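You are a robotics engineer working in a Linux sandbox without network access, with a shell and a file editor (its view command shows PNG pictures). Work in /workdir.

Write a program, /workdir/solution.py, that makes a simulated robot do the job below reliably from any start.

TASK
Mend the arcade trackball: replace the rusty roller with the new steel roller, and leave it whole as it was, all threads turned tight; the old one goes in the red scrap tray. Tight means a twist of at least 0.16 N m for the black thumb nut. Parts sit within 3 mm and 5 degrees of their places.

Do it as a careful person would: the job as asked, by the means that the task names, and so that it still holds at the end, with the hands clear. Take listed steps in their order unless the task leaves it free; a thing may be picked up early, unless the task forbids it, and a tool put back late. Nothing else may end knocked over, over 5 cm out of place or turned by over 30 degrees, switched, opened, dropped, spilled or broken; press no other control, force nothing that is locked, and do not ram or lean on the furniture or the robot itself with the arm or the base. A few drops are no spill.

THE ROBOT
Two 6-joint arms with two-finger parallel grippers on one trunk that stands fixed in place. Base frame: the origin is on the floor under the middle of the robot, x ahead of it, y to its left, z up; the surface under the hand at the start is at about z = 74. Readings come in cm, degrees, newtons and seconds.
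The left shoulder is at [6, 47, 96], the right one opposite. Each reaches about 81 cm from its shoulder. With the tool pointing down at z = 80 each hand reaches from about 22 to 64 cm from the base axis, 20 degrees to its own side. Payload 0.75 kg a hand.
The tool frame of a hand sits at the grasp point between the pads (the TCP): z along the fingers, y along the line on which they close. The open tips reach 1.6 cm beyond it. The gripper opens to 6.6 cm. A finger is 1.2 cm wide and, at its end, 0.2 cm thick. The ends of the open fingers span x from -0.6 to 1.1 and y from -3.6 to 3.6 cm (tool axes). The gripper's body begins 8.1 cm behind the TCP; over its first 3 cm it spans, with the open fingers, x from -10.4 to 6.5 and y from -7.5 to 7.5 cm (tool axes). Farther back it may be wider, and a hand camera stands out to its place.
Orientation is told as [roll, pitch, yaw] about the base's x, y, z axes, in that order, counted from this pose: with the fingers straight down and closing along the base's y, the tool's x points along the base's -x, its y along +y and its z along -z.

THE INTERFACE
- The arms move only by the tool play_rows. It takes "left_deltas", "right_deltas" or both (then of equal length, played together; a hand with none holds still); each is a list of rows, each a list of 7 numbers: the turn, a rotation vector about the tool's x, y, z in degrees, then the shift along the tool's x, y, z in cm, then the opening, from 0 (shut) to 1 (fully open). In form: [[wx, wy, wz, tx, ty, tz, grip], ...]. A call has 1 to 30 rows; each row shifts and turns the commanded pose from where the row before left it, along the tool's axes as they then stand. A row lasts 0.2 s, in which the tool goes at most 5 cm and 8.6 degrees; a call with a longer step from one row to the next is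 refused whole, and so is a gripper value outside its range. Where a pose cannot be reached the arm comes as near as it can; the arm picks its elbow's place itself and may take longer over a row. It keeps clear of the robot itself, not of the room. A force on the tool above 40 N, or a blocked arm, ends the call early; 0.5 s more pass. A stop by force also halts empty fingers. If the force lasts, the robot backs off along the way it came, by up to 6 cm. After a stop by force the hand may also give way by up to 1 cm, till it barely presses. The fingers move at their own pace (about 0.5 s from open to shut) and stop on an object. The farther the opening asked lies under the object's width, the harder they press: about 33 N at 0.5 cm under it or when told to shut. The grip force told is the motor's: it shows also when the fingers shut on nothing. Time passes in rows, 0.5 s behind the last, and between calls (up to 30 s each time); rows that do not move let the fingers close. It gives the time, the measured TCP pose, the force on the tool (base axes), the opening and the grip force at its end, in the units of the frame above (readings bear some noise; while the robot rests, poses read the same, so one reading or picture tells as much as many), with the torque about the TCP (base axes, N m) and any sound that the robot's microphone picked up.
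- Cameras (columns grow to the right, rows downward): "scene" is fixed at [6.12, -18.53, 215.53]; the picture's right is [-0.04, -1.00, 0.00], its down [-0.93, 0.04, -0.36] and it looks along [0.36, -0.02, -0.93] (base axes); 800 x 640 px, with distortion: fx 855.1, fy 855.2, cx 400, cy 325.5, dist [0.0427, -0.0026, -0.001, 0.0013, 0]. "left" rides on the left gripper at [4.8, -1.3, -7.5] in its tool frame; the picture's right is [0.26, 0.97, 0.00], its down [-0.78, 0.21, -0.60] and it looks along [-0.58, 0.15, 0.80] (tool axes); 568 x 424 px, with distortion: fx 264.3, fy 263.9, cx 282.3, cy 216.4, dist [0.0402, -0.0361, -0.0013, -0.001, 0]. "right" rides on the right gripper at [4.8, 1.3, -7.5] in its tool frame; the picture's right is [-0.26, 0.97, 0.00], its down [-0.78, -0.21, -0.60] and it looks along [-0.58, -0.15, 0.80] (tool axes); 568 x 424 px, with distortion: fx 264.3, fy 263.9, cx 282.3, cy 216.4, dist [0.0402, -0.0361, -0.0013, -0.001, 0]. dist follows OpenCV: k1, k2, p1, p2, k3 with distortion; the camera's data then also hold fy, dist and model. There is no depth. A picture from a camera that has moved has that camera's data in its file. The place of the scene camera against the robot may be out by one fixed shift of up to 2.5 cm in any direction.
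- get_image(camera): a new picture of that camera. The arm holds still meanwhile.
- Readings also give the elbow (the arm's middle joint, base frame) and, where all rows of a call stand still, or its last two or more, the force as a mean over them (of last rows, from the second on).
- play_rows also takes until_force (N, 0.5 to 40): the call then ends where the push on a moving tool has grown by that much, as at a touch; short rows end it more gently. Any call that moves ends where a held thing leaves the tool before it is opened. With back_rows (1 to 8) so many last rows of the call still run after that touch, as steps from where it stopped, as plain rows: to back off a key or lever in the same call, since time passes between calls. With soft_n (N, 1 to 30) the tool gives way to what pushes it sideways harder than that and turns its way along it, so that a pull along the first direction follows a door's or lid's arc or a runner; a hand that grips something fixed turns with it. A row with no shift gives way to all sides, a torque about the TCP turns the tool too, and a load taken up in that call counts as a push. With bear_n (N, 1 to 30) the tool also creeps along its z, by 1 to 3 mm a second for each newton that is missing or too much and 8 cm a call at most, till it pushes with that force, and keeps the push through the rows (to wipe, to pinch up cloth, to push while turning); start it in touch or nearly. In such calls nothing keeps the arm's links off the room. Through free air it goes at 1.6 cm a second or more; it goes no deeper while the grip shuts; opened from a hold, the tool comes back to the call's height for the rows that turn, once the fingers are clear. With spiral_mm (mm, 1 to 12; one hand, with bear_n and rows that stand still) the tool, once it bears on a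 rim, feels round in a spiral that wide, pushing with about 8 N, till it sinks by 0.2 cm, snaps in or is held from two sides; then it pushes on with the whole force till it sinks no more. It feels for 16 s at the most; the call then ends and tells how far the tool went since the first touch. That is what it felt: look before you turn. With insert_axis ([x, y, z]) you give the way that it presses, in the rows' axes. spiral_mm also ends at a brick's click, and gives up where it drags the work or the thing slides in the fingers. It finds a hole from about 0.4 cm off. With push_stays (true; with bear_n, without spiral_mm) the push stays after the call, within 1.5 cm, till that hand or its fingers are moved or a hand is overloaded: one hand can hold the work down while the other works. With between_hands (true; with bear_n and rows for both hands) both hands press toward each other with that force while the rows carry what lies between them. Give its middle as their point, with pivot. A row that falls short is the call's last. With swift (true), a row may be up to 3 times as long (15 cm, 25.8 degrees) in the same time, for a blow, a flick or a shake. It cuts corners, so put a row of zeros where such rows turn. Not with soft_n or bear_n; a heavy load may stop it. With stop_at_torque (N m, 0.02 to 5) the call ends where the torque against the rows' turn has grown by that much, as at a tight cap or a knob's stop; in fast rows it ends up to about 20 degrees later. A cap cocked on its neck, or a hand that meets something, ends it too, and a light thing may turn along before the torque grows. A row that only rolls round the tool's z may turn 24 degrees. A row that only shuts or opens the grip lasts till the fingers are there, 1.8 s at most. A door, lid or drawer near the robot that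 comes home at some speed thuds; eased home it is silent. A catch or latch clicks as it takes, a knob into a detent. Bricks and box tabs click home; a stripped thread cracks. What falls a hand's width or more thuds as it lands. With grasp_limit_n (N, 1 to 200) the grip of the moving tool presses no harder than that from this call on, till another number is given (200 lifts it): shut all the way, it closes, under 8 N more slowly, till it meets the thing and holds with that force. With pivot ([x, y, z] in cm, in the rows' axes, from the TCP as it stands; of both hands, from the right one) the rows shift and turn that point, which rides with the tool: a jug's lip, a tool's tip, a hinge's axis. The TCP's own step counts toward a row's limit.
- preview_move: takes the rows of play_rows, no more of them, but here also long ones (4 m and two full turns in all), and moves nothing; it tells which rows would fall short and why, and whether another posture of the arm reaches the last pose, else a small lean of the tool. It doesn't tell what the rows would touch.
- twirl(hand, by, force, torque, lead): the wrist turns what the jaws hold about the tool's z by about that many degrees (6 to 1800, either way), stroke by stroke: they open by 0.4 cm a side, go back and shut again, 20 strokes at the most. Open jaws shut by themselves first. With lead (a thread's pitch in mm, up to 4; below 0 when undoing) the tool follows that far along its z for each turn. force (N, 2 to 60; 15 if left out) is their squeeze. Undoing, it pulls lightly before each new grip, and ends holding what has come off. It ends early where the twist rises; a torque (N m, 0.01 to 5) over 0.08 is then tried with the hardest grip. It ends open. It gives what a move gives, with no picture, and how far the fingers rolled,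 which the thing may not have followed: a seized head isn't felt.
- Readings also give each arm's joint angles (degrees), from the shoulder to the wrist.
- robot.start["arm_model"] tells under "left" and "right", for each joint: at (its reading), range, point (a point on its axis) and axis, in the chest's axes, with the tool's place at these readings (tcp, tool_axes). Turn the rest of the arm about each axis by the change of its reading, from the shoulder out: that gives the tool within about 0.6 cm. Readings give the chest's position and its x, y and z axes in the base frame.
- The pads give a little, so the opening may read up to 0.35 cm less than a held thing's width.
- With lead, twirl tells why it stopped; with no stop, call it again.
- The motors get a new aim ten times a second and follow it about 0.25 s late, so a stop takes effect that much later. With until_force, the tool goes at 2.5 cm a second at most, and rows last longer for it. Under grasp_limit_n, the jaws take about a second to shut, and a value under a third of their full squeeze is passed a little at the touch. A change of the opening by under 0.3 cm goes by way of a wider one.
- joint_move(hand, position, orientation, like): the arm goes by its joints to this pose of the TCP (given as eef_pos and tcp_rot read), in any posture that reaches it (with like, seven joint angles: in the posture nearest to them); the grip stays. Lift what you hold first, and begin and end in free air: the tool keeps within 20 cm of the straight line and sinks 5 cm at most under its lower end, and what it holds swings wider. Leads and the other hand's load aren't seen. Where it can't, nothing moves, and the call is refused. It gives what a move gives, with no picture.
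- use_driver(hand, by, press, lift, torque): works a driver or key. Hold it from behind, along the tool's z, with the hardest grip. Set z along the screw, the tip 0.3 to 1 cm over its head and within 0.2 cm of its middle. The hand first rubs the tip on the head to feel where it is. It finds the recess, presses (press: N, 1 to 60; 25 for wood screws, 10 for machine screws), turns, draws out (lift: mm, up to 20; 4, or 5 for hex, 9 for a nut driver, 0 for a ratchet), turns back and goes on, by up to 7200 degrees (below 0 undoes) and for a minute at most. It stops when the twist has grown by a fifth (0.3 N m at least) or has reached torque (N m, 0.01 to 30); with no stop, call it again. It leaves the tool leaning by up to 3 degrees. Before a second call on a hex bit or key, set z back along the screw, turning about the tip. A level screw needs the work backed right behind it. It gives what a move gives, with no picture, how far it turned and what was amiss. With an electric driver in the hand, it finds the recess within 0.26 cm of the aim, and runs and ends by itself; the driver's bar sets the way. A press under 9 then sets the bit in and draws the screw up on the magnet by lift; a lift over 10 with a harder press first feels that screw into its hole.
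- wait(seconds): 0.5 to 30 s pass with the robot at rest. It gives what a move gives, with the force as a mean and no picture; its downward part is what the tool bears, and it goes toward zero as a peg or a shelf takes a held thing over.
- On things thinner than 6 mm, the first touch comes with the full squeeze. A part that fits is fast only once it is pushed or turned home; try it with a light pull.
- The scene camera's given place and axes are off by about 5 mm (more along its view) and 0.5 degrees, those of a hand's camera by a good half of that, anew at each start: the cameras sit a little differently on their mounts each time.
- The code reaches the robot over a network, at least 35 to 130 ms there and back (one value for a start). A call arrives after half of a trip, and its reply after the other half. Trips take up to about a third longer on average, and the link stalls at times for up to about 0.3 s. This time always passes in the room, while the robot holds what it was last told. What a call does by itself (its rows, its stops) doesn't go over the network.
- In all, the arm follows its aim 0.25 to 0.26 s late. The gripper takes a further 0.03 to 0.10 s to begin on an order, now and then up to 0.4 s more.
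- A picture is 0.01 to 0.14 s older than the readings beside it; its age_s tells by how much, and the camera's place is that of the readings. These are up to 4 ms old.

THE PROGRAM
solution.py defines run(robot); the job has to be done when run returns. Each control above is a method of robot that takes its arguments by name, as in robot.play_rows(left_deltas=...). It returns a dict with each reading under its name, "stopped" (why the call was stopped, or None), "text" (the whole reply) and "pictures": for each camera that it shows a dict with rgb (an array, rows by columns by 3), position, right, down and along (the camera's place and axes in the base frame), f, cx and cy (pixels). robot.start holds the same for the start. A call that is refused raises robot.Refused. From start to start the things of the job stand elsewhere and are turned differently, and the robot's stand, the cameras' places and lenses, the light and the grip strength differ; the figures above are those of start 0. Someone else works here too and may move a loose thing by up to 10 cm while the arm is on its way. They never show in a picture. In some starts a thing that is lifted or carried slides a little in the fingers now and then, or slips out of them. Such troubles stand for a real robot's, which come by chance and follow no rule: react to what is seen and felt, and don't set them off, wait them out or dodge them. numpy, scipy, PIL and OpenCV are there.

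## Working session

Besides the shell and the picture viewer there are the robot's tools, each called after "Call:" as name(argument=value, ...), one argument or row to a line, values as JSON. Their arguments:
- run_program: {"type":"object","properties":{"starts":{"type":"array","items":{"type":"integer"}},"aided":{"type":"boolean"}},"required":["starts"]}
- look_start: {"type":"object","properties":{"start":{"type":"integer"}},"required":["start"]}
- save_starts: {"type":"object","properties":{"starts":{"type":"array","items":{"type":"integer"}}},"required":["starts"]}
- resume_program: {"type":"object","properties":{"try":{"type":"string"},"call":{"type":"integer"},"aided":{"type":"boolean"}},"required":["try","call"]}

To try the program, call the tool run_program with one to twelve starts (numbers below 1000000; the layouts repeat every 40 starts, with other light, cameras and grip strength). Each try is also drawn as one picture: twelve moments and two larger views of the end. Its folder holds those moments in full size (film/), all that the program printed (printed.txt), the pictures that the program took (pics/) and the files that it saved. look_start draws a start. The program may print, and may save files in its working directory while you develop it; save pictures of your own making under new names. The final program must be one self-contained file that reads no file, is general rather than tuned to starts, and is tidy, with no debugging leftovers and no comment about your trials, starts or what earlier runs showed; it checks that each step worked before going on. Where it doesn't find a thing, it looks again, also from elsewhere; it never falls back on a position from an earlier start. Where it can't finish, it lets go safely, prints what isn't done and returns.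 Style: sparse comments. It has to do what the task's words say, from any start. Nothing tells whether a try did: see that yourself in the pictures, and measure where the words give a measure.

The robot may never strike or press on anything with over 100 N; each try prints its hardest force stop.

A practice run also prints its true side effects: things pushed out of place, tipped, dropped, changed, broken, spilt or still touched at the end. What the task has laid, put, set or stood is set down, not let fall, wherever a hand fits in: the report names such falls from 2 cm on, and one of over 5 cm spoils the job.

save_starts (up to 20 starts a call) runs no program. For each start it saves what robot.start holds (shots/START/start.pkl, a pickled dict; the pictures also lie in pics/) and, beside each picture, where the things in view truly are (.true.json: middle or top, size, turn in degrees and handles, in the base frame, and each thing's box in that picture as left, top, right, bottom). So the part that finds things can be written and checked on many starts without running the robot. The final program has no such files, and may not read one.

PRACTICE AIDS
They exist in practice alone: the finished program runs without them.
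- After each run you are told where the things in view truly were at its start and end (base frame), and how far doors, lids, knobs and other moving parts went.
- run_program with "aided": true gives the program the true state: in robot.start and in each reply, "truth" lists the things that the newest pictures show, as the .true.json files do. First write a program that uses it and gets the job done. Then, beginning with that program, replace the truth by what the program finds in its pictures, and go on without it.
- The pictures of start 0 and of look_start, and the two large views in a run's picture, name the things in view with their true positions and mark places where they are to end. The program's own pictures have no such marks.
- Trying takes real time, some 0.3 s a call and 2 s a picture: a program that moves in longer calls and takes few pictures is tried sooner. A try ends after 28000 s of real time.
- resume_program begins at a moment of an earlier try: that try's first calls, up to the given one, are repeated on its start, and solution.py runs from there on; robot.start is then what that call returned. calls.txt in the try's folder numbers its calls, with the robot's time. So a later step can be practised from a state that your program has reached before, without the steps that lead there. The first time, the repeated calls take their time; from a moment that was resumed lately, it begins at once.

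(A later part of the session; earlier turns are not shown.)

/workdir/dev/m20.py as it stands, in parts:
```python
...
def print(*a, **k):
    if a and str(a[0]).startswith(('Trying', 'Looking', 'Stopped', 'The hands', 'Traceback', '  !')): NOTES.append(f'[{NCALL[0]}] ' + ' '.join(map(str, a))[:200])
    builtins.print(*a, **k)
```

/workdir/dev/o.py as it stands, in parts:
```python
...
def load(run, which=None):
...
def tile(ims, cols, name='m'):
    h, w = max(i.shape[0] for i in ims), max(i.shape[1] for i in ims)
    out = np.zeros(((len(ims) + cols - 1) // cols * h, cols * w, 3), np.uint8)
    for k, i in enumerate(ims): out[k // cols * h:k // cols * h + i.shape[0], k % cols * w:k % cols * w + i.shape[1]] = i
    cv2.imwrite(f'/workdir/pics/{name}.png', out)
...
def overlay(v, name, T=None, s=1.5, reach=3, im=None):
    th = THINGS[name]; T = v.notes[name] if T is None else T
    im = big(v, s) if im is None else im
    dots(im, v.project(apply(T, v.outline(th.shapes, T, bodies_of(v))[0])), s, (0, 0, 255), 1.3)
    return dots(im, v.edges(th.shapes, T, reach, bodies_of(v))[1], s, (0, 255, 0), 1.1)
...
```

View /workdir/runs/044_start121/film.png

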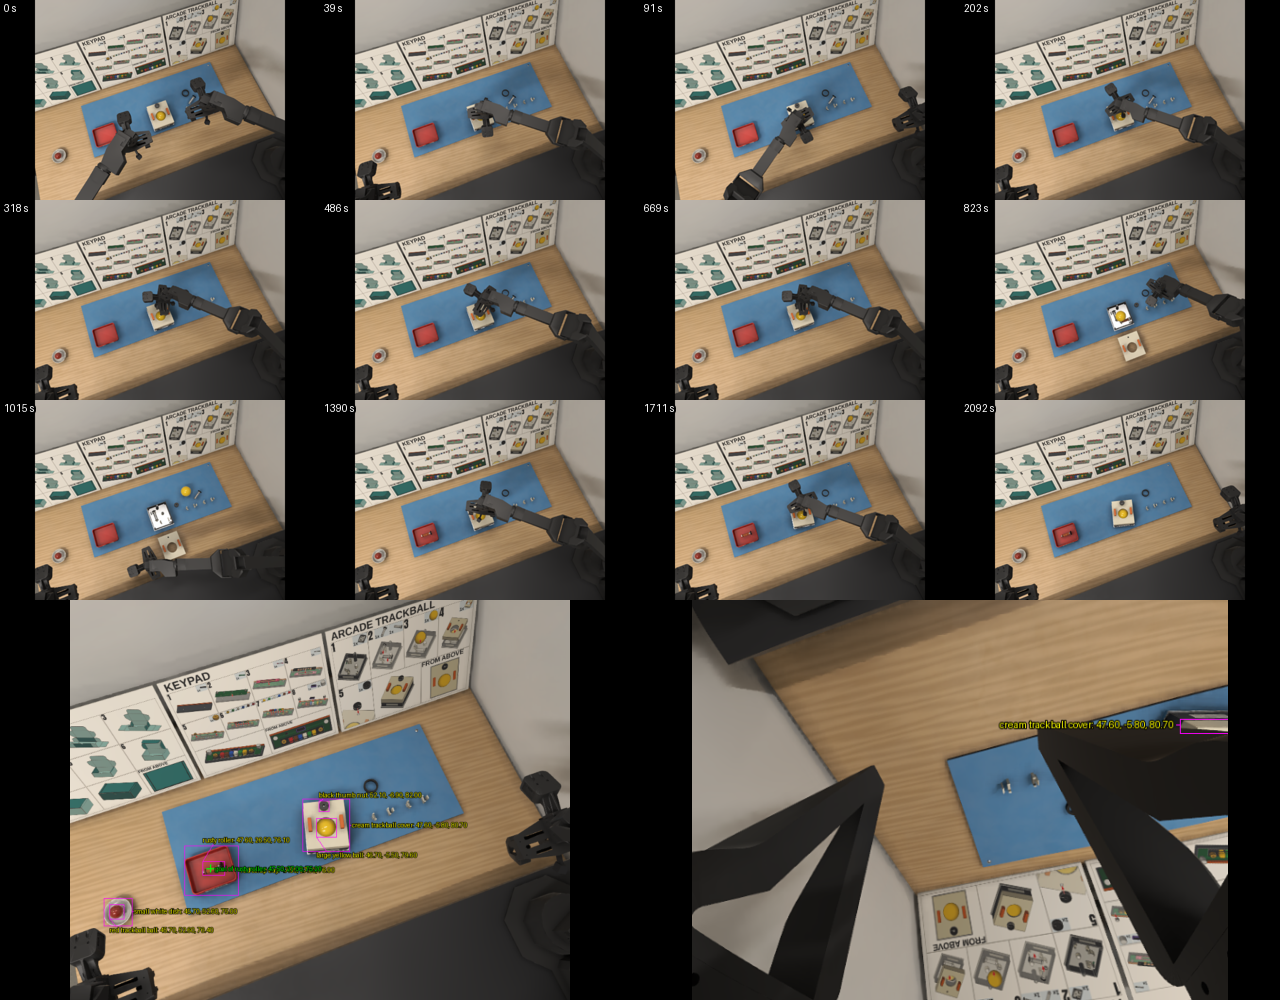

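```bash
cd /workdir && cat dev/stat.py | head -30; python3 - <<'E'
import glob,re,collections,numpy as np
S=collections.defaultdict(list)
for f in glob.glob('runs/03[28]_*/printed.txt')+glob.glob('runs/04[014]_*/printed.txt'):
    L=open(f).read().split('\n'); k=0; last=None
    for i,l in enumerate(L):
        m=re.match(r'(\d+)\s+hold (\D+) ([\d.]+)',l)
        if m:
            k=k+1 if last==m[2] else 1; last=m[2]; S['hold',m[2],min(k,2)].append((float(m[3]),f[5:-12],m[1]))
            t=re.match(m[1]+r'\s+track (\D+) ([\d.]+) ([\d.]+)',L[i+1])
            if t: S[m[2],t[1],min(k,2)].append((max(float(t[2]),float(t[3])),f[5:-12],m[1]))
        elif 'track' not in l: last=None
        elif 'hold' not in L[i-1]:
            t=re.match(r'(\d+)\s+track (\D+) ([\d.]+) ([\d.]+)',l); S['reach',t[2],0].append((max(float(t[3]),float(t[4])),f[5:-12],t[1]))
for k in sorted(S):
    v=sorted(S[k]); print(k,len(v),np.median([x[0] for x in v]),[x[0] for x in v[:7]], v[0][1:])
E
```

```text
import re, sys, glob, collections, numpy as np
S = collections.defaultdict(list)
for f in sum([glob.glob(f'/workdir/runs/{r}_*/printed.txt') for r in sys.argv[1:]], []):
    for l in open(f):
        m = re.match(r'(\d+) +(track|inspect) ([a-z ]+) ((?:\d\.\d\d )+)(.*)', l)
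        if m:
            e = re.search(r'err\[(.*?)\]', l)
            S[m.group(2), m.group(3)].append((max(map(float, m.group(4).split())), np.linalg.norm(list(map(float, e.group(1).split()))) if e else np.nan, f.split('/')[3].replace('_start', '/') + '@' + m.group(1)))
for k, v in sorted(S.items()):
    v.sort(); e = sorted([x for x in v if x[1] == x[1]], key=lambda x: -x[1])
    print(*k, len(v), 'low', *['%.2f(%s)' % (x[0], x[2]) for x in v[:3]], 'med %.2f' % v[len(v) // 2][0], '| err', *['%.2f(%s)' % x[1:] for x in e[:2]])
('ball', 'housing', 1) 25 0.99 [0.82, 0.9, 0.94, 0.96, 0.97, 0.97, 0.97] ('041_start10', '806')
('ball', 'housing', 2) 25 0.95 [0.89, 0.89, 0.9, 0.92, 0.92, 0.93, 0.94] ('041_start33', '955')
('hold', 'ball', 1) 53 0.92 [0.75, 0.77, 0.77, 0.77, 0.78, 0.78, 0.79] ('044_start131', '711')
('hold', 'ball', 2) 53 0.96 [0.29, 0.76, 0.77, 0.79, 0.79, 0.82, 0.83] ('038_start36', '412')
('hold', 'cover', 1) 55 0.94 [0.48, 0.58, 0.76, 0.8, 0.81, 0.82, 0.85] ('041_start33', '440')
('hold', 'cover', 2) 55 0.94 [0.77, 0.81, 0.83, 0.87, 0.88, 0.89, 0.89] ('032_start37', '415')
('hold', 'new roller', 1) 39 0.7 [0.49, 0.5, 0.53, 0.57, 0.6, 0.61, 0.64] ('044_start126', '580')
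('hold', 'new roller', 2) 39 0.71 [0.59, 0.59, 0.6, 0.61, 0.62, 0.64, 0.66] ('038_start36', '602')
('hold', 'rusty roller', 1) 51 0.76 [0.29, 0.61, 0.63, 0.65, 0.65, 0.66, 0.67] ('040_start38', '752')
('hold', 'rusty roller', 2) 49 0.76 [0.32, 0.62, 0.67, 0.67, 0.68, 0.68, 0.69] ('040_start38', '763')
('hold', 'thumb nut', 1) 62 0.88 [0.25, 0.32, 0.33, 0.38, 0.5, 0.55, 0.71] ('041_start72', '431')
('hold', 'thumb nut', 2) 62 0.87 [0.29, 0.31, 0.33, 0.6, 0.66, 0.73, 0.74] ('040_start36', '367')
('new roller', 'housing', 1) 26 0.82 [0.56, 0.59, 0.61, 0.74, 0.76, 0.78, 0.78] ('041_start10', '698')
('new roller', 'housing', 2) 26 0.835 [0.41, 0.44, 0.55, 0.71, 0.71, 0.73, 0.78] ('044_start124', '741')
('reach', 'ball', 0) 182 0.98 [0.8, 0.81, 0.82, 0.84, 0.84, 0.84, 0.85] ('041_start33', '893')
('reach', 'ball rest', 0) 11 0.0 [0.0, 0.0, 0.0, 0.0, 0.0, 0.0, 0.0] ('032_start0', '445')
('reach', 'cover', 0) 990 0.89 [0.0, 0.0, 0.05, 0.28, 0.34, 0.68, 0.68] ('038_start22', '665')
('reach', 'housing', 0) 78 0.76 [0.01, 0.06, 0.09, 0.12, 0.22, 0.26, 0.27] ('041_start10', '929')
('reach', 'new roller', 0) 190 0.75 [0.5, 0.5, 0.51, 0.51, 0.52, 0.55, 0.55] ('032_start37', '572')
('reach', 'rusty roller', 0) 132 0.74 [0.44, 0.53, 0.54, 0.56, 0.58, 0.58, 0.58] ('040_start38', '743')
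('reach', 'scrap tray', 0) 10 0.79 [0.54, 0.61, 0.71, 0.74, 0.75, 0.83, 0.85] ('032_start8', '559')
('reach', 'thumb nut', 0) 180 0.95 [0.0, 0.0, 0.0, 0.43, 0.47, 0.48, 0.49] ('041_start36', '950')
('rusty roller', 'scrap tray', 1) 26 0.885 [0.41, 0.45, 0.46, 0.53, 0.65, 0.65, 0.67] ('032_start8', '516')
('rusty roller', 'scrap tray', 2) 21 0.86 [0.45, 0.46, 0.47, 0.58, 0.63, 0.65, 0.65] ('032_start8', '540')
('thumb nut', 'cover', 1) 28 0.92 [0.82, 0.83, 0.83, 0.85, 0.86, 0.87, 0.88] ('044_start126', '744')
('thumb nut', 'cover', 2) 28 0.865 [0.77, 0.81, 0.81, 0.83, 0.84, 0.84, 0.85] ('044_start132', '850')
```

```bash
cd /workdir && python3 - <<'E'
exec(open('/workdir/dev/o.py').read())
ims=[]
for run,n,name in (('044_start124',730,'housing'),('044_start124',741,'housing'),('032_start8',516,'scrap tray'),('038_start36',412,'ball'),('040_start38',752,'rusty roller'),('041_start72',431,'thumb nut')):
    v=load(run,lambda i,d:d['n']==n)[0]; ims.append(overlay(v,name,s=.85))
tile(ims,3)
E
```

```text
(no output)
```

View /workdir/pics/m.png

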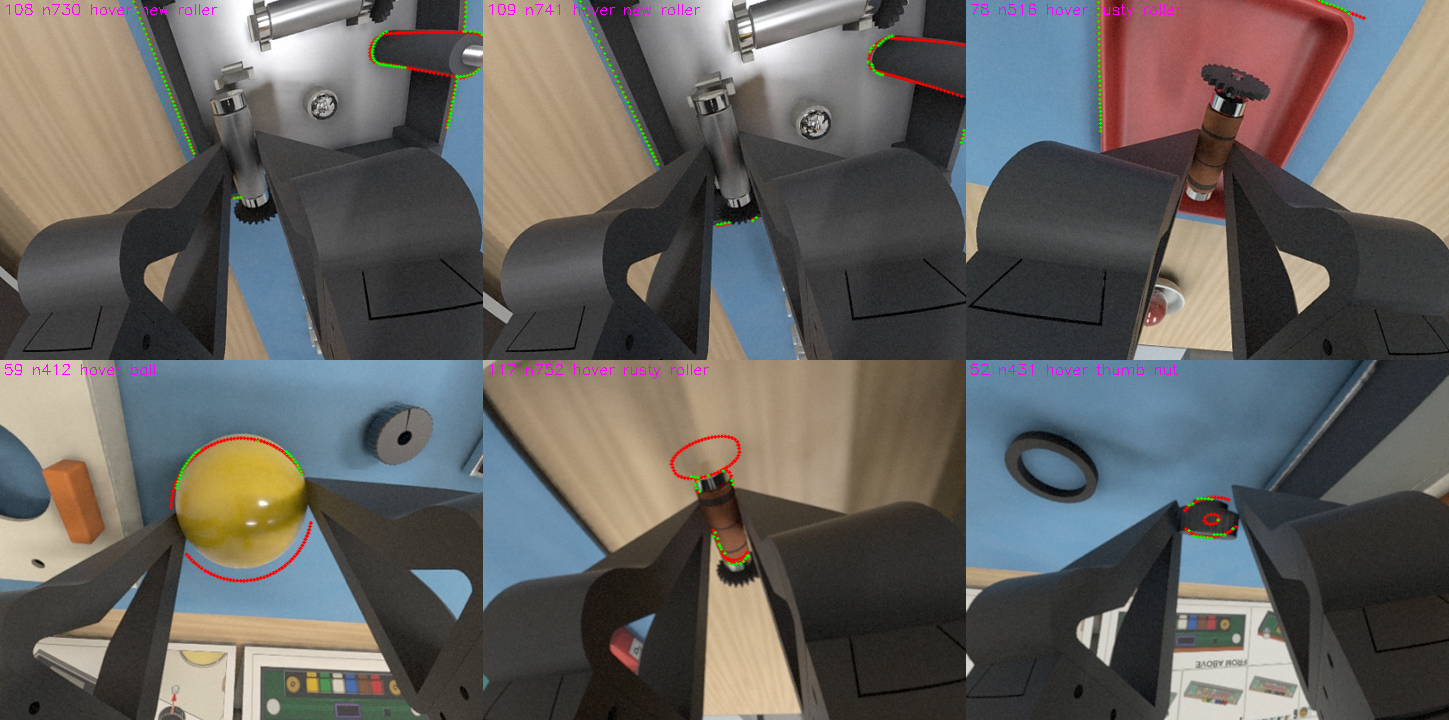

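```bash
cd /workdir && wc -l src/*.py && cat src/a_geom.py src/b_parts.py
```

```text
  172 src/a_geom.py
  188 src/b_parts.py
  221 src/c_vision.py
  297 src/d_arm.py
  454 src/e_bench.py
  227 src/f_job.py
 1559 total
"""Replaces the rusty roller of the arcade trackball.

Lengths are in cm, angles in degrees. Poses are 4x4 matrices in the work frame: its origin lies
on the work board under the seated ball, x points to the stud and z up.
"""
import functools
import itertools

import cv2
import numpy as np
from scipy.spatial.transform import Rotation

inv = np.linalg.inv
norm = np.linalg.norm
X, Y, Z = np.eye(3)
HOME = np.eye(4)
FINGERS_DOWN = np.diag([-1.0, 1.0, -1.0])
TABLE_HEIGHT = 74
TRIES = 12


class Stuck(Exception):
    """A step could not be done."""


class Mishap(Stuck):
    """A step went wrong in a way that another try may mend."""


# ---------------------------------------------------------------- geometry

def turn(vector):
    return cv2.Rodrigues(np.radians(np.asarray(vector, float)))[0]


def turn_of(R):
    return Rotation.from_matrix(R).as_rotvec(degrees=True)


def frame(point=(0, 0, 0), R=np.eye(3)):
    T = np.eye(4)
    T[:3, :3], T[:3, 3] = R, point
    return T


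def flat(point, yaw=0.0):
    return frame(point, turn(Z * yaw))


def twist(six):
    return frame(six[3:], turn(six[:3]))


def apply(T, points):
    return np.asarray(points, float) @ T[:3, :3].T + T[:3, 3]


def apply_each(poses, points):
    poses = np.asarray(poses)
    return points @ np.swapaxes(poses[..., :3, :3], -1, -2) + poses[..., None, :3, 3]


def gap(goal, now):
    return np.r_[turn_of(goal[:3, :3] @ now[:3, :3].T), goal[:3, 3] - now[:3, 3]]


def raised(T, height):
    return frame(Z * height) @ T


def unit(vector):
    return vector / max(norm(vector), 1e-9)


def heading(vector):
    return np.degrees(np.arctan2(vector[..., 1], vector[..., 0]))


def wrap(angle):
    return (angle + 180) % 360 - 180


def swing(a, b):
    """The rotation vector that takes direction a to direction b."""
    axis = np.cross(a, b)
    return unit(axis) * np.degrees(np.arctan2(norm(axis), a @ b))


def ramp(value, low, high):
    return np.clip((value - low) / (high - low), 0, 1)


def robust_fit(residuals, x, sigma, scale, steps=3):
    """Reweighted Gauss-Newton with a zero-mean prior on x."""
    for _ in range(steps):
        r = residuals(x)
        J = np.array([(residuals(x + e) - r) / 1e-3 for e in np.eye(len(x)) * 1e-3])
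        weight = 1 / (1 + (r / scale) ** 2) ** 2 / max(scale, 1) ** 2
        x = x - np.linalg.solve(J * weight @ J.T + np.diag(sigma ** -2.0), J @ (weight * r) + x / sigma ** 2)
    return x


class Shape:
    """An axis-aligned box, cylinder or sphere; `rounded` names the axes in which it is round."""

    def __init__(self, colour, centre, half, rounded='', solid=True):
        self.colour, self.solid = colour, solid
        self.centre, self.half = np.array(centre, float), np.array(half, float)
        self.rounded = np.array([axis in rounded for axis in 'xyz'])

    def vertices(self, eye):
        angles = np.linspace(0, 2 * np.pi, 40, endpoint=False)
        circle = np.c_[np.cos(angles), np.sin(angles)]
        if self.rounded.all():
            sight = eye - self.centre
            near = min(self.half[0] / norm(sight), 0.99)
            rim = np.c_[circle * np.sqrt(1 - near ** 2), np.full(len(circle), near)]
            corners = rim @ turn(swing(Z, sight)).T
        elif self.rounded.any():
            corners = np.ones((len(circle), 3))
            corners[:, self.rounded] = circle
            corners = np.r_[corners, -corners]
        else:
            corners = np.array(list(itertools.product((-1, 1), repeat=3)))
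        return self.centre + corners * self.half

    def hides(self, eye, points):
        half = np.maximum(self.half - 0.03, 0.01)
        start, way = (eye - self.centre) / half, (points - eye) / half + 1e-9
        ends = np.sort([(-1 - start) / way, (1 - start) / way], axis=0)
        enter, leave = np.maximum(ends[0].max(1), 0), np.minimum(ends[1].min(1), 1)
        if self.rounded.any():
            start, way = start[self.rounded], way[:, self.rounded]
            a, b = (way ** 2).sum(1), way @ start
            root = np.sqrt(np.maximum(b ** 2 - a * (start @ start - 1), 0))
            enter, leave = np.maximum(enter, (-b - root) / a), np.minimum(leave, (-b + root) / a)
        return enter < leave

    def surface(self, spacing=1.0):
        counts = (2 * self.half / spacing).astype(int) + 2
        grid = np.array(list(itertools.product(*[np.linspace(-1, 1, count) for count in counts])))
        grid = grid[np.abs(grid).max(1) == 1]
        grid[:, self.rounded] /= np.maximum(norm(grid[:, self.rounded], axis=1, keepdims=True), 1)
        return self.centre + grid * self.half

    def distance(self, points):
        """Signed distance of points from the surface."""
        local = points - self.centre
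        beyond = (np.abs(local) - self.half)[:, ~self.rounded]
        if self.rounded.any():
            beyond = np.c_[beyond, norm(local[:, self.rounded], axis=1) - self.half[self.rounded][0]]
        return norm(np.maximum(beyond, 0), axis=1) + np.minimum(beyond.max(1), 0)


def box(colour, xs, ys, zs, solid=True):
    limits = np.array([xs, ys, zs], float)
    return Shape(colour, limits.mean(1), np.abs(limits[:, 1] - limits[:, 0]) / 2, solid=solid)


def walls(xs, ys, top):
    return [*[box(None, (x, x + inward), ys, (0, top)) for x, inward in zip(xs, (0.3, -0.3))],
            *[box(None, xs, (y, y + inward), (0, top)) for y, inward in zip(ys, (0.3, -0.3))]]


def post(colour, x, y, radius, zs, solid=True):
    return Shape(colour, (x, y, np.mean(zs)), (radius, radius, (zs[1] - zs[0]) / 2), 'xy', solid)


def shaft(colour, radius, xs):
    return Shape(colour, (np.mean(xs), 0, 0), ((xs[1] - xs[0]) / 2, radius, radius), 'yz')


# ---------------------------------------------------------------- the hand and the things

FULL_OPENING, FULL_GRIP = 6.6, 200
PINCH = np.array([0.3, 0, 1.25])
# Corners of the finger on the tool's +y side, with y counted from its pad.
TIP_FRONT, TIP_BACK = np.array([0.872, 0.012, 1.629]), np.array([-0.079, 0.003, 1.61])
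TIP_OUTER = np.array([0.872, 0.246, 1.629])
ROOT_BACK, ROOT_OUTER = np.array([-2.489, 0.672, -5.0]), np.array([1.918, 2.412, -3.5])
FINGER = np.array([TIP_FRONT, TIP_BACK, TIP_OUTER, ROOT_OUTER, (-3.1, 0.8, -6.5), (1.9, 0.5, -3.5),
                   (2, 4.5, -6), (-3.1, 4.5, -6.5)])
KNUCKLE = np.array([(x, y, z) for x, z in ((1.9, -3.4), (2.6, -3.9), (3.0, -4.8), (2.6, -7.5), (-1, -7.5))
                    for y in (0.45, 2.9)] + [(1.5, 4.5, -7.5)])
FINGER_SKIN = np.array([(x, y, 1.62 - 5.12 * share) for share in (0, 0.1, 0.2, 0.3, 0.42, 0.55, 0.7, 0.85, 1, 1.15, 1.3)
                        for y, front in ((0, 1.5), (0.12 + 1.1 * share, 1.3), (0.24 + 2.17 * share, 1.05))
                        for x in np.linspace(-0.08 - 1.92 * share, 0.87 + front * share, int(2.5 + 4 * share))])
HAND_BODY = np.array([*itertools.product((-3.3, 0, 3.3), np.linspace(-8, 8, 9), (-7.6, -11)),
                      *itertools.product((-11, -8.5, -6), (-3, 0, 3), (-9.5, -15)),
                      *itertools.product((5, 7), (-3, -1, 1, 3), (-6.6, -9.5))])
CAMERA_MOUNT = {'left': twist([-31.163, -23.965, 72.438, 4.82, -1.28, -7.46]),
                'right': twist([-25.679, -33.357, 100.808, 4.82, 1.28, -7.36])}
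# How far a fit may turn a thing about x, y, z and shift it along them.
SLIDING = (0.01, 0.01, 3, 0.5, 0.5, 0.001)
TUMBLING = (3, 3, 6, 0.5, 0.5, 0.3)
PINCHED = (0.5, 3, 0.5, 0.4, 0.08, 0.04)


def hand_points(opening):
    finger = FINGER_SKIN + Y * opening / 2
    return np.vstack([finger, finger * [1, -1, 1], HAND_BODY])


def hand_axes(yaw, pitch=0.0):
    """Tool axes; a positive pitch swings the fingers out along `yaw`."""
    return turn(Z * yaw) @ turn(Y * -pitch) @ FINGERS_DOWN


def hand_at(point, R, local=PINCH):
    """The tool pose with axes R that has the tool's point `local` at `point`."""
    return frame(np.asarray(point, float) - R @ local, R)


def spins(axis, angles):
    return np.array([frame(R=turn(axis * angle)) for angle in sorted(angles, key=abs)])


def circle(radius, z, count=12):
    return [turn(Z * 360 * k / count) @ X * radius + Z * z for k in range(count)]


def border(xs, ys, z):
    corners = np.array([(xs[0], ys[0], z), (xs[1], ys[0], z), (xs[1], ys[1], z), (xs[0], ys[1], z)], float)
    return np.linspace(corners, np.roll(corners, 1, axis=0), 5, endpoint=False).reshape(-1, 3)


class Thing:
    """Something on the bench, described in its own frame.

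    resting: its pose on level ground; perches: how much higher it may be caught on something;
    deck: the height at which it bears other things; freedom: how it can be displaced;
    signs: colours expected at points, by which it is spotted;
    grasps: tool poses that hold it, each with a penalty; spins: turns that leave it the same;
    errand: the poses from and to which it is being moved.
    """
    pose = deck = None
    errand = ()
    resting = HOME
    freedom = SLIDING
    yaws = perches = (0,)
    spins = HOME[None]

    def surface(self, spacing=1.0):
        return np.vstack([shape.surface(spacing) for shape in self.shapes])

    def shun(self, hold):
        """Puts a penalty on the grasps that pinch where this hold does."""
        self.grasps = [(tool, penalty + 20 * (norm(apply(hold @ tool, PINCH) - PINCH) < 0.3)) for tool, penalty in self.grasps]

    def distance_from(self, pose):
        """How far it sticks out of the space that it would fill at a pose."""
        return max(shape.distance(apply(inv(pose) @ self.pose, shape.surface())).max() for shape in self.shapes)


class Board(Thing):
    name = 'work board'
    thickness = 0.8
    shapes = [box('blue', (-15, 15), (-40, 40), (-thickness, 0))]
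    signs = [('blue', border((-14.3, 14.3), (-39.3, 39.3), 0)), ('not blue', border((-16, 16), (-41, 41), 0))]
    yaws = range(-90, 90)


class Tray(Thing):
    name = 'scrap tray'
    deck = 0.4
    shapes = [box('red', (-4.98, 4.98), (-5.98, 5.98), (0, 2.45), solid=False), *walls((-5, 5), (-6, 6), 2.5)]
    signs = [('red', border((-4.3, 4.3), (-5.3, 5.3), 2.3)), ('not red', border((-6, 6), (-7, 7), 1.5))]
    yaws = range(-90, 90, 10)


class Ring(Thing):
    name = 'ball rest'
    seat = flat((0, 0, 3.1))
    shapes = [post('dark', 0, 0, 2.05, (0, 0.8))]
    signs = [('dark', circle(1.78, 0.5)), ('not dark', circle(0.7, 0.4)), ('blue', circle(2.9, 0.4))]


class Housing(Thing):
    name = 'housing'
    deck = 0.4
    ball_seat, cover_seat = flat((0, 0, 4.8)), flat((0, 0, 6.5))
    roller_seats = flat((-2.5, -1.5, 2.3), -90), flat((1.5, 2.5, 2.3))
    forks = [box(None, *apply(seat, [(x - 0.2, -y, -1.9), (x + 0.2, y, z)]).T) for seat in roller_seats
             for x, y, z in ((-2.8, 0.45, 0.4), (-2.25, 1.1, 0.7), (2.25, 1.1, 0.7), (3.5, 0.45, 0.4))]
    shapes = [box('black', (-5.5, 7.2), (-5.5, 5.5), (0.4, 3.8), solid=False), *walls((-5.5, 7.2), (-5.5, 5.5), 3.8),
              post('black', 5.6, 0, 0.7, (0.4, 6.2)), post(None, 5.6, 0, 0.3, (6.2, 7.1)), *forks,
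              post(None, 1.75, -1.75, 0.7, (0.4, 3)),
              *[post(None, x, y, 0.35, (0, 4.6)) for x in (-4.85, 6.55) for y in (-4.85, 4.85)]]
    signs = [('dark', border((-5.35, 7.05), (-5.35, 5.35), 3.3)), ('dark', [(5.6, 0, 5)]),
             ('not dark', border((-6.5, 8.2), (-6.5, 6.5), 3.3))]
    yaws = range(0, 360, 4)
    width, opening = 0.3, 1.6
    grasps = [(hand_at((-5.35, 0, 3.2), hand_axes(yaw, pitch)), 0) for yaw in (-90, 90) for pitch in range(-20, 21, 4)]


class Cover(Thing):
    name = 'cover'
    deck, freedom = 0, TUMBLING
    nut_seat = flat((5.6, 0, 0.7))
    bars = [box('orange', (-0.95, 2.55), (3.75 * side, 4.65 * side), (0, 1.48)) for side in (-1, 1)]
    shapes = [box('cream', (-5.5, 7.2), (-5.5, 5.5), (-2.7, 0)), *bars]
    signs = [*[('orange', [(x, y, 3.8) for x in (-0.6, 0.8, 2.2)]) for y in (-4.2, 4.2)],
             ('cream', border((-5, 6.7), (-5, 5), 2.7)), ('not cream', circle(1.9, 2.7))]
    resting, perches = flat((0, 0, 2.7)), (0, 1.8, 3.6)
    yaws = range(-88, 89, 4)
    width, opening = 0.9, 2.4
    grasps = [(hand_at((0.8, y, 0.65), hand_axes(yaw, pitch)), 0)
              for y in (-4.2, 4.2) for yaw in (0, 180) for pitch in range(-30, 31, 2)]


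class Ball(Thing):
    name = 'ball'
    freedom = TUMBLING
    shapes = [Shape('yellowish', (0, 0, 0), [2.86] * 3, 'xyz')]
    signs = [('yellow', circle(2.3, 2.86)), ('not yellow', circle(4, 2.86))]
    resting, perches = flat((0, 0, 2.86)), (0, 1.8)
    width, opening = 5.6, FULL_OPENING
    grasps = [(hand_at((0, 0, 0), hand_axes(0, pitch), PINCH - Z * 0.3), 0) for pitch in range(0, 45, 2)]
    spins = spins(Z, range(0, 360, 10))


class Nut(Thing):
    name = 'thumb nut'
    freedom = TUMBLING
    shapes = [post(None, 0, 0, 1.27, (-0.7, 0.68)), post('grey', 0, 0, 1.278, (0.69, 0.7), solid=False),
              post('dark', 0, 0, 0.32, (0.69, 0.7), solid=False)]
    signs = [('grey', circle(0.85, 1.3)), ('not grey', circle(2.5, 1.3))] * 2
    resting = flat((0, 0, 0.7))
    width, opening = 2.45, 3.6
    grasps = [(hand_at((0, 0, 0.1), hand_axes(0, pitch)), 0) for pitch in range(0, 37)]
    spins = spins(Z, range(0, 360, 4))


class Roller(Thing):
    """Its x axis points to the toothed wheel, which the hand's camera should face."""
    freedom = TUMBLING
    resting, perches = frame((0, 0, 0.88), turn(Y * -5.2)), (0, 1.1, 2.3)
    yaws = range(0, 360, 8)
    width, opening = 1.3, 2.2
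    grasps = [(hand_at((x, 0, 0), hand_axes(yaw, pitch), PINCH - Z * deeper), 8 * abs(x) - 10 * deeper + 8 - yaw / 30)
              for x in np.arange(-1.5, 1.1, 0.5) for yaw in (0, 180) for pitch in range(-35, 36, 5) for deeper in (0, 0.2)]
    wheel = shaft('dark', 1.17, (2.83, 3.03))
    spins = spins(X, range(-36, 37, 3))

    def __init__(self, name, colour):
        self.name = name
        self.shapes = [shaft(colour, 0.68, (-2, 2)), shaft('steel', 0.5, (-2.5, -2)), shaft(None, 0.5, (2, 2.5)), self.wheel]
        self.grasps = [(tool, penalty) for tool, penalty in self.grasps
                       if self.wheel.distance(apply(tool, hand_points(self.width))).min() > 0.25]
        self.signs = [*[(colour, [(x * side, 0, 1) for x in np.linspace(0, 1.8, 5)]) for side in (-1, 1)],
                      *[('dark', [(2.92, y * side, 1.2) for y in (0.55, 0.8)]) for side in (-1, 1)],
                      ('not ' + colour, [(x, y, 0.8) for x in (-1, 0, 1, 2, 3.8) for y in (-1.5, 1.5)] + [(4, 0, 0.8)]),
                      ('not dark', [(x, y, 0.8) for x in (1, 2, 3.8) for y in (-1.7, 1.7)] + [(4.2, 0, 0.8)])]


TRACKBALL_SIGNS = [('yellow', circle(1.2, 7.2)), ('grey', [(5.6, 0, 7.8) + point for point in circle(0.7, 0)]),
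                   ('orange', [(x, y, 7.6) for x in (-0.3, 0.8, 1.9) for y in (-4.2, 4.2)]),
                   ('cream', [(x, y, 6.5) for x in (-4.3, 6.2) for y in (-3.8, 3.8)])]
```

```bash
cd /workdir && cat src/c_vision.py
```

```text
# ---------------------------------------------------------------- pictures

BOARD_TINT = (-0.42, -0.27)
# Soft colour classes of a = log(R/G), b = log(G/B) and v = log brightness against the board's.
COLOURS = {
    'blue': lambda a, b, v: ramp(-a - b, 0.3, 0.5),
    'yellow': lambda a, b, v: ramp(b - a, 0.4, 0.7),
    'yellowish': lambda a, b, v: 1.5 * ramp(b, -0.2, 1) * ramp(v, -1.2, -0.6),
    'orange': lambda a, b, v: ramp(np.minimum(a, b), 0.33, 0.45),
    'red': lambda a, b, v: ramp(a - b, 0.3, 0.55),
    'cream': lambda a, b, v: ramp(-abs(a + b - 0.1), -0.42, -0.09) * ramp(v, -0.8, -0.4),
    'wood': lambda a, b, v: ramp(a + b, 0.17, 0.27) * ramp(-a - b, -0.8, -0.6) * ramp(v, -0.9, -0.6),
    'ground': lambda *tones: COLOURS['blue'](*tones) + COLOURS['wood'](*tones),
    'steel': lambda a, b, v: ramp(a + b, -0.5, -0.25) * ramp(-a - b, -0.27, -0.1) * ramp(v, -0.9, -0.5),
    'grey': lambda a, b, v: ramp(-abs(a + b + 0.07), -0.4, -0.2) * ramp(-v, -0.35, 0.45),
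    'dark': lambda a, b, v: np.maximum(0.1 - v, 0),
    'black': lambda a, b, v: np.maximum(ramp(-v, 0.2, 1.1), ramp(-v, 0.05, 0.35) * (1 - COLOURS['ground'](a, b, v))),
}
COLOURS['rust'] = COLOURS['orange']
# Metal mirrors what is around it, so any edge may be its outline.
SHINY = ['steel', 'rust', 'grey']


class View:
    """A picture with its lens; T is the camera's pose."""

    def __init__(self, picture):
        self.lens = picture
        self.rgb = np.asarray(picture['rgb'])
        axes = np.c_[picture['right'], picture['down'], picture['along']]
        self.T = frame(picture['position'], turn(turn_of(axes)))
        self.blind = np.zeros(self.rgb.shape[:2], np.uint8)
        self.smooth = cv2.GaussianBlur(self.rgb.astype(np.float32), (0, 0), 0.7)
        log = np.log(self.smooth + 8)
        a, b, v = log[..., 0] - log[..., 1], log[..., 1] - log[..., 2], log.mean(2)
        board = (a < -0.2) & (a + b < -0.3) & (b < -0.05) & (self.rgb.max(2) > 50)
        usual = [np.median(c[board]) for c in (a, b, v)] if board.sum() > 500 else (-0.38, -0.22, 4.8)
        self.tones = a - usual[0] + BOARD_TINT[0], b - usual[1] + BOARD_TINT[1], v - usual[2]

    def colour(self, name):
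        return 1 - self.colour(name[4:]) if name.startswith('not ') else COLOURS[name](*self.tones).astype(np.float32)

    def project(self, points, camera=None):
        camera = self.T if camera is None else camera
        local = (np.asarray(points, float) - camera[:3, 3]) @ camera[:3, :3]
        depth = np.maximum(local[..., 2], 0.05)
        x, y = local[..., 0] / depth, local[..., 1] / depth
        k1, k2, p1, p2 = self.lens.get('dist', np.zeros(5))[:4]
        u, v = np.clip(x, -1.5, 1.5), np.clip(y, -1.5, 1.5)
        r2 = np.minimum(x * x + y * y, 2.2)
        radial = 1 + r2 * (k1 + k2 * r2)
        x = x * radial + 2 * p1 * u * v + p2 * (r2 + 2 * u * u)
        y = y * radial + 2 * p2 * u * v + p1 * (r2 + 2 * v * v)
        f = self.lens['f']
        return np.stack([f * x + self.lens['cx'], self.lens.get('fy', f) * y + self.lens['cy']], -1)

    def pixels_per_cm(self, point):
        return self.lens['f'] / norm(point - self.T[:3, 3], axis=-1)

    def shows(self, pixels):
        return sample(1 - self.blind, pixels) > 0

    def blobs(self, colour, least=6):
        """Centre and area of each patch of a colour, largest first."""
        _, _, stats, centres = cv2.connectedComponentsWithStats((self.colour(colour) > 0.5).astype(np.uint8))
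        order = 1 + np.argsort(-stats[1:, 4])
        return [(centres[i], stats[i, 4]) for i in order if stats[i, 4] >= least]

    def outline(self, shapes, T, others=(), spacing=4.0):
        """Visible silhouette points of a part (in its frame), their picture normals and colours."""
        eye = apply(inv(T), self.T[:3, 3])
        points, normals, colours = [], [], []
        for shape in shapes:
            if shape.colour is None:
                continue
            corners = shape.vertices(eye)
            pixels = self.project(apply(T, corners))
            hull = cv2.convexHull(pixels.astype(np.float32), returnPoints=False).ravel()
            after = np.roll(hull, -1)
            sides = pixels[after] - pixels[hull]
            length = np.maximum(norm(sides, axis=1), 1e-6)
            run = np.r_[0, np.cumsum(np.minimum(length, 60 * spacing))]
            at = np.interp(np.arange(spacing / 2, run[-1], spacing), run, np.arange(len(run)))
            side = np.minimum(at.astype(int), len(hull) - 1)
            share = (at - side)[:, None]
            points.append(corners[hull[side]] * (1 - share) + corners[after[side]] * share)
            normals.append((sides[:, ::-1] * [1, -1] / length[:, None])[side])
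            colours += [shape.colour] * len(side)
        points, normals = np.vstack(points), np.vstack(normals)
        keep = self.sees(apply(T, points), [(shapes, T), *[body for body in others if body[0] is not shapes]])
        return points[keep], normals[keep], np.array(colours)[keep]

    def sees(self, points, bodies):
        keep = self.shows(self.project(points))
        rays = points - self.T[:3, 3]
        lengths = norm(rays, axis=1)
        for shapes, T in bodies:
            eye, local = apply(inv(T), self.T[:3, 3]), apply(inv(T), points)
            for shape in shapes:
                sight = T[:3, :3] @ (shape.centre - eye)
                near = keep & (sight @ sight - (rays @ sight / lengths) ** 2 < shape.half @ shape.half)
                if shape.solid and near.any():
                    keep[near] = ~shape.hides(eye, local[near])
        return keep

    def edges(self, shapes, T, reach, others=()):
        """Matches the outline to colour edges: points, pixels found, normals and how many were sought."""
        points, normals, colours = self.outline(shapes, T, others)
        steps = np.arange(-reach - 2.5, reach + 2.6, 0.5)
        pixels = self.project(apply(T, points))
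        lines = pixels[:, None] + normals[:, None] * steps[:, None]
        inside = np.zeros(lines.shape[:2])
        for colour in set(colours):
            inside[colours == colour] = sample(self.colour(colour), lines[colours == colour])
        rgb = sample(self.smooth, lines)
        slope = norm(rgb[:, 3:-7] - rgb[:, 7:-3], axis=2)
        shiny = np.isin(colours, SHINY)[:, None] * (1 - sample(self.colour('ground'), lines[:, :-10]))
        gate = ramp(np.maximum(inside[:, :-10] - inside[:, 10:], 0.2 * shiny), 0.05, 0.35) * self.shows(lines[:, 5:-5])
        steps = steps[5:-5]
        peak = (slope[:, 1:-1] >= slope[:, :-2]) & (slope[:, 1:-1] > slope[:, 2:]) & (slope[:, 1:-1] > 8)
        merit = peak * (np.sqrt(slope) * gate * np.exp(-0.5 * (steps / reach) ** 2))[:, 1:-1]
        rows, best = np.arange(len(points)), merit.argmax(1)
        before, top, behind = (slope[rows, best + k] for k in range(3))
        offset = steps[best + 1] + 0.25 * (before - behind) / np.minimum(before - 2 * top + behind, -1e-6)
        found = merit[rows, best] > 1
        return points[found], (pixels + normals * offset[:, None])[found], normals[found], len(points)


def sample(image, pixels):
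    """Values of an image at an array of pixels; zero outside it."""
    count = pixels.size // 2
    grid = np.zeros((count // 256 + 1, 256, 2), np.float32)
    grid.reshape(-1, 2)[:count] = np.clip(pixels.reshape(-1, 2), -9, 9000)
    values = cv2.remap(image, grid, None, cv2.INTER_LINEAR).reshape(-1, *image.shape[2:])
    return values[:count].reshape(pixels.shape[:-1] + image.shape[2:])


def fit_part(views, shapes, guess, freedom, others=(), reaches=(12, 8, 5, 3, 2), pivot=None):
    """Refines a part's pose on its edges. Gives the pose and the share of its outline that fits."""
    def moved(x):
        return pivot @ twist(x) @ local

    def residuals(x):
        T = moved(x)
        return np.concatenate([((view.project(apply(T, points)) - pixels) * normals).sum(1)
                               for view, (points, pixels, normals, _) in zip(views, matches)])

    pivot = frame(guess[:3, 3]) if pivot is None else pivot
    x, local = np.zeros(6), inv(pivot) @ guess
    for reach in reaches:
        matches = [view.edges(shapes, moved(x), reach, others) for view in views]
        x = robust_fit(residuals, x, np.array(freedom, float), reach / 2)
    sought = sum(match[3] for match in matches)
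    return moved(x), (np.abs(residuals(x)) < 1.2).sum() / max(sought, 20)


def colour_at(views, colour, points, others=()):
    """How much of a colour points have, as the mean over the views that see them."""
    total, count = np.full(len(points), 0.003), np.full(len(points), 0.01)
    for view in views:
        seen = view.sees(points, others)
        total[seen] += np.clip(sample(view.colour(colour), view.project(points[seen])), 0, 1)
        count += seen
    return total / count


def search(views, signs, centre, reach, level, yaws, others=(), step=0.3):
    """Scores flat poses near a centre by the colours at a thing's signs. Gives the best few, best first."""
    margin = int(max(norm(np.array(points)[:, :2], axis=1).max() for _, points in signs) / step) + 1
    size = 2 * int(reach / step) + 1
    ticks = (np.arange(size + 2 * margin) - size // 2 - margin) * step
    grid = np.stack(np.broadcast_arrays(centre[0] + ticks[:, None], centre[1] + ticks, 0), -1)
    grid[..., 2] = level(grid)
    layers = {(colour, z): colour_at(views, colour, grid.reshape(-1, 3) + Z * z, others).reshape(grid.shape[:2])
              for colour, z in {(colour, points[0][2]) for colour, points in signs}}
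    scores = np.ones((len(yaws), size, size))
    for (score, yaw), (colour, points) in itertools.product(zip(scores, yaws), signs):
        cells = np.rint(apply(flat((0, 0, 0), yaw), points)[:, :2] / step).astype(int) + margin
        score *= sum(layers[colour, points[0][2]][i:i + size, j:j + size] for i, j in cells) / len(cells)
    found, apart = [], int(2.5 / step)
    for _ in range(3):
        k, i, j = np.unravel_index(scores.argmax(), scores.shape)
        alike = np.abs(wrap(np.array(yaws) - yaws[k])) < 90
        around = alike, slice(max(i - apart, 0), i + apart), slice(max(j - apart, 0), j + apart)
        peak = np.argwhere(scores[around] >= 0.9 * scores[k, i, j])
        yaw = yaws[k] + wrap(np.array(yaws)[alike][peak[:, 0]] - yaws[k]).mean()
        point = grid[peak[:, 1] + around[1].start + margin, peak[:, 2] + around[2].start + margin].mean(0)
        found.append((scores[k, i, j], flat(point, yaw)))
        scores[around] = 0
    return found


class Chart:
    """A map of the ground on which pictures have shown that no unknown thing stands."""
    cell, extent = 0.15, 45

    def __init__(self, ground):
        ticks = np.arange(-self.extent, self.extent, self.cell)
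        self.points = np.stack(np.broadcast_arrays(ticks, ticks[:, None], 0), -1)
        self.points[..., 2] = ground(self.points) + 1
        self.bare = np.zeros(self.points.shape[:2], bool)
        self.mark(False)

    def mark(self, bare):
        self.bare[~self.bare] = bare
        inner, outer = (cv2.distanceTransform(mask.astype(np.uint8), cv2.DIST_L2, 5) for mask in (self.bare, ~self.bare))
        self.distance = (inner - outer) * self.cell

    def add_view(self, view):
        points = self.points[~self.bare]
        ground = cv2.erode((view.colour('ground') > 0.5) * (1 - view.blind), np.ones((3, 3), np.uint8))
        self.mark((sample(ground, view.project(points)) > 0) & (view.pixels_per_cm(points) > 7))

    def add_thing(self, thing):
        points = apply(inv(thing.pose), self.points[~self.bare])
        self.mark(np.any([shape.distance(points) < 0.25 for shape in thing.shapes], axis=0))

    def room(self, points):
        return sample(self.distance, (points[..., :2] + self.extent) / self.cell)
```

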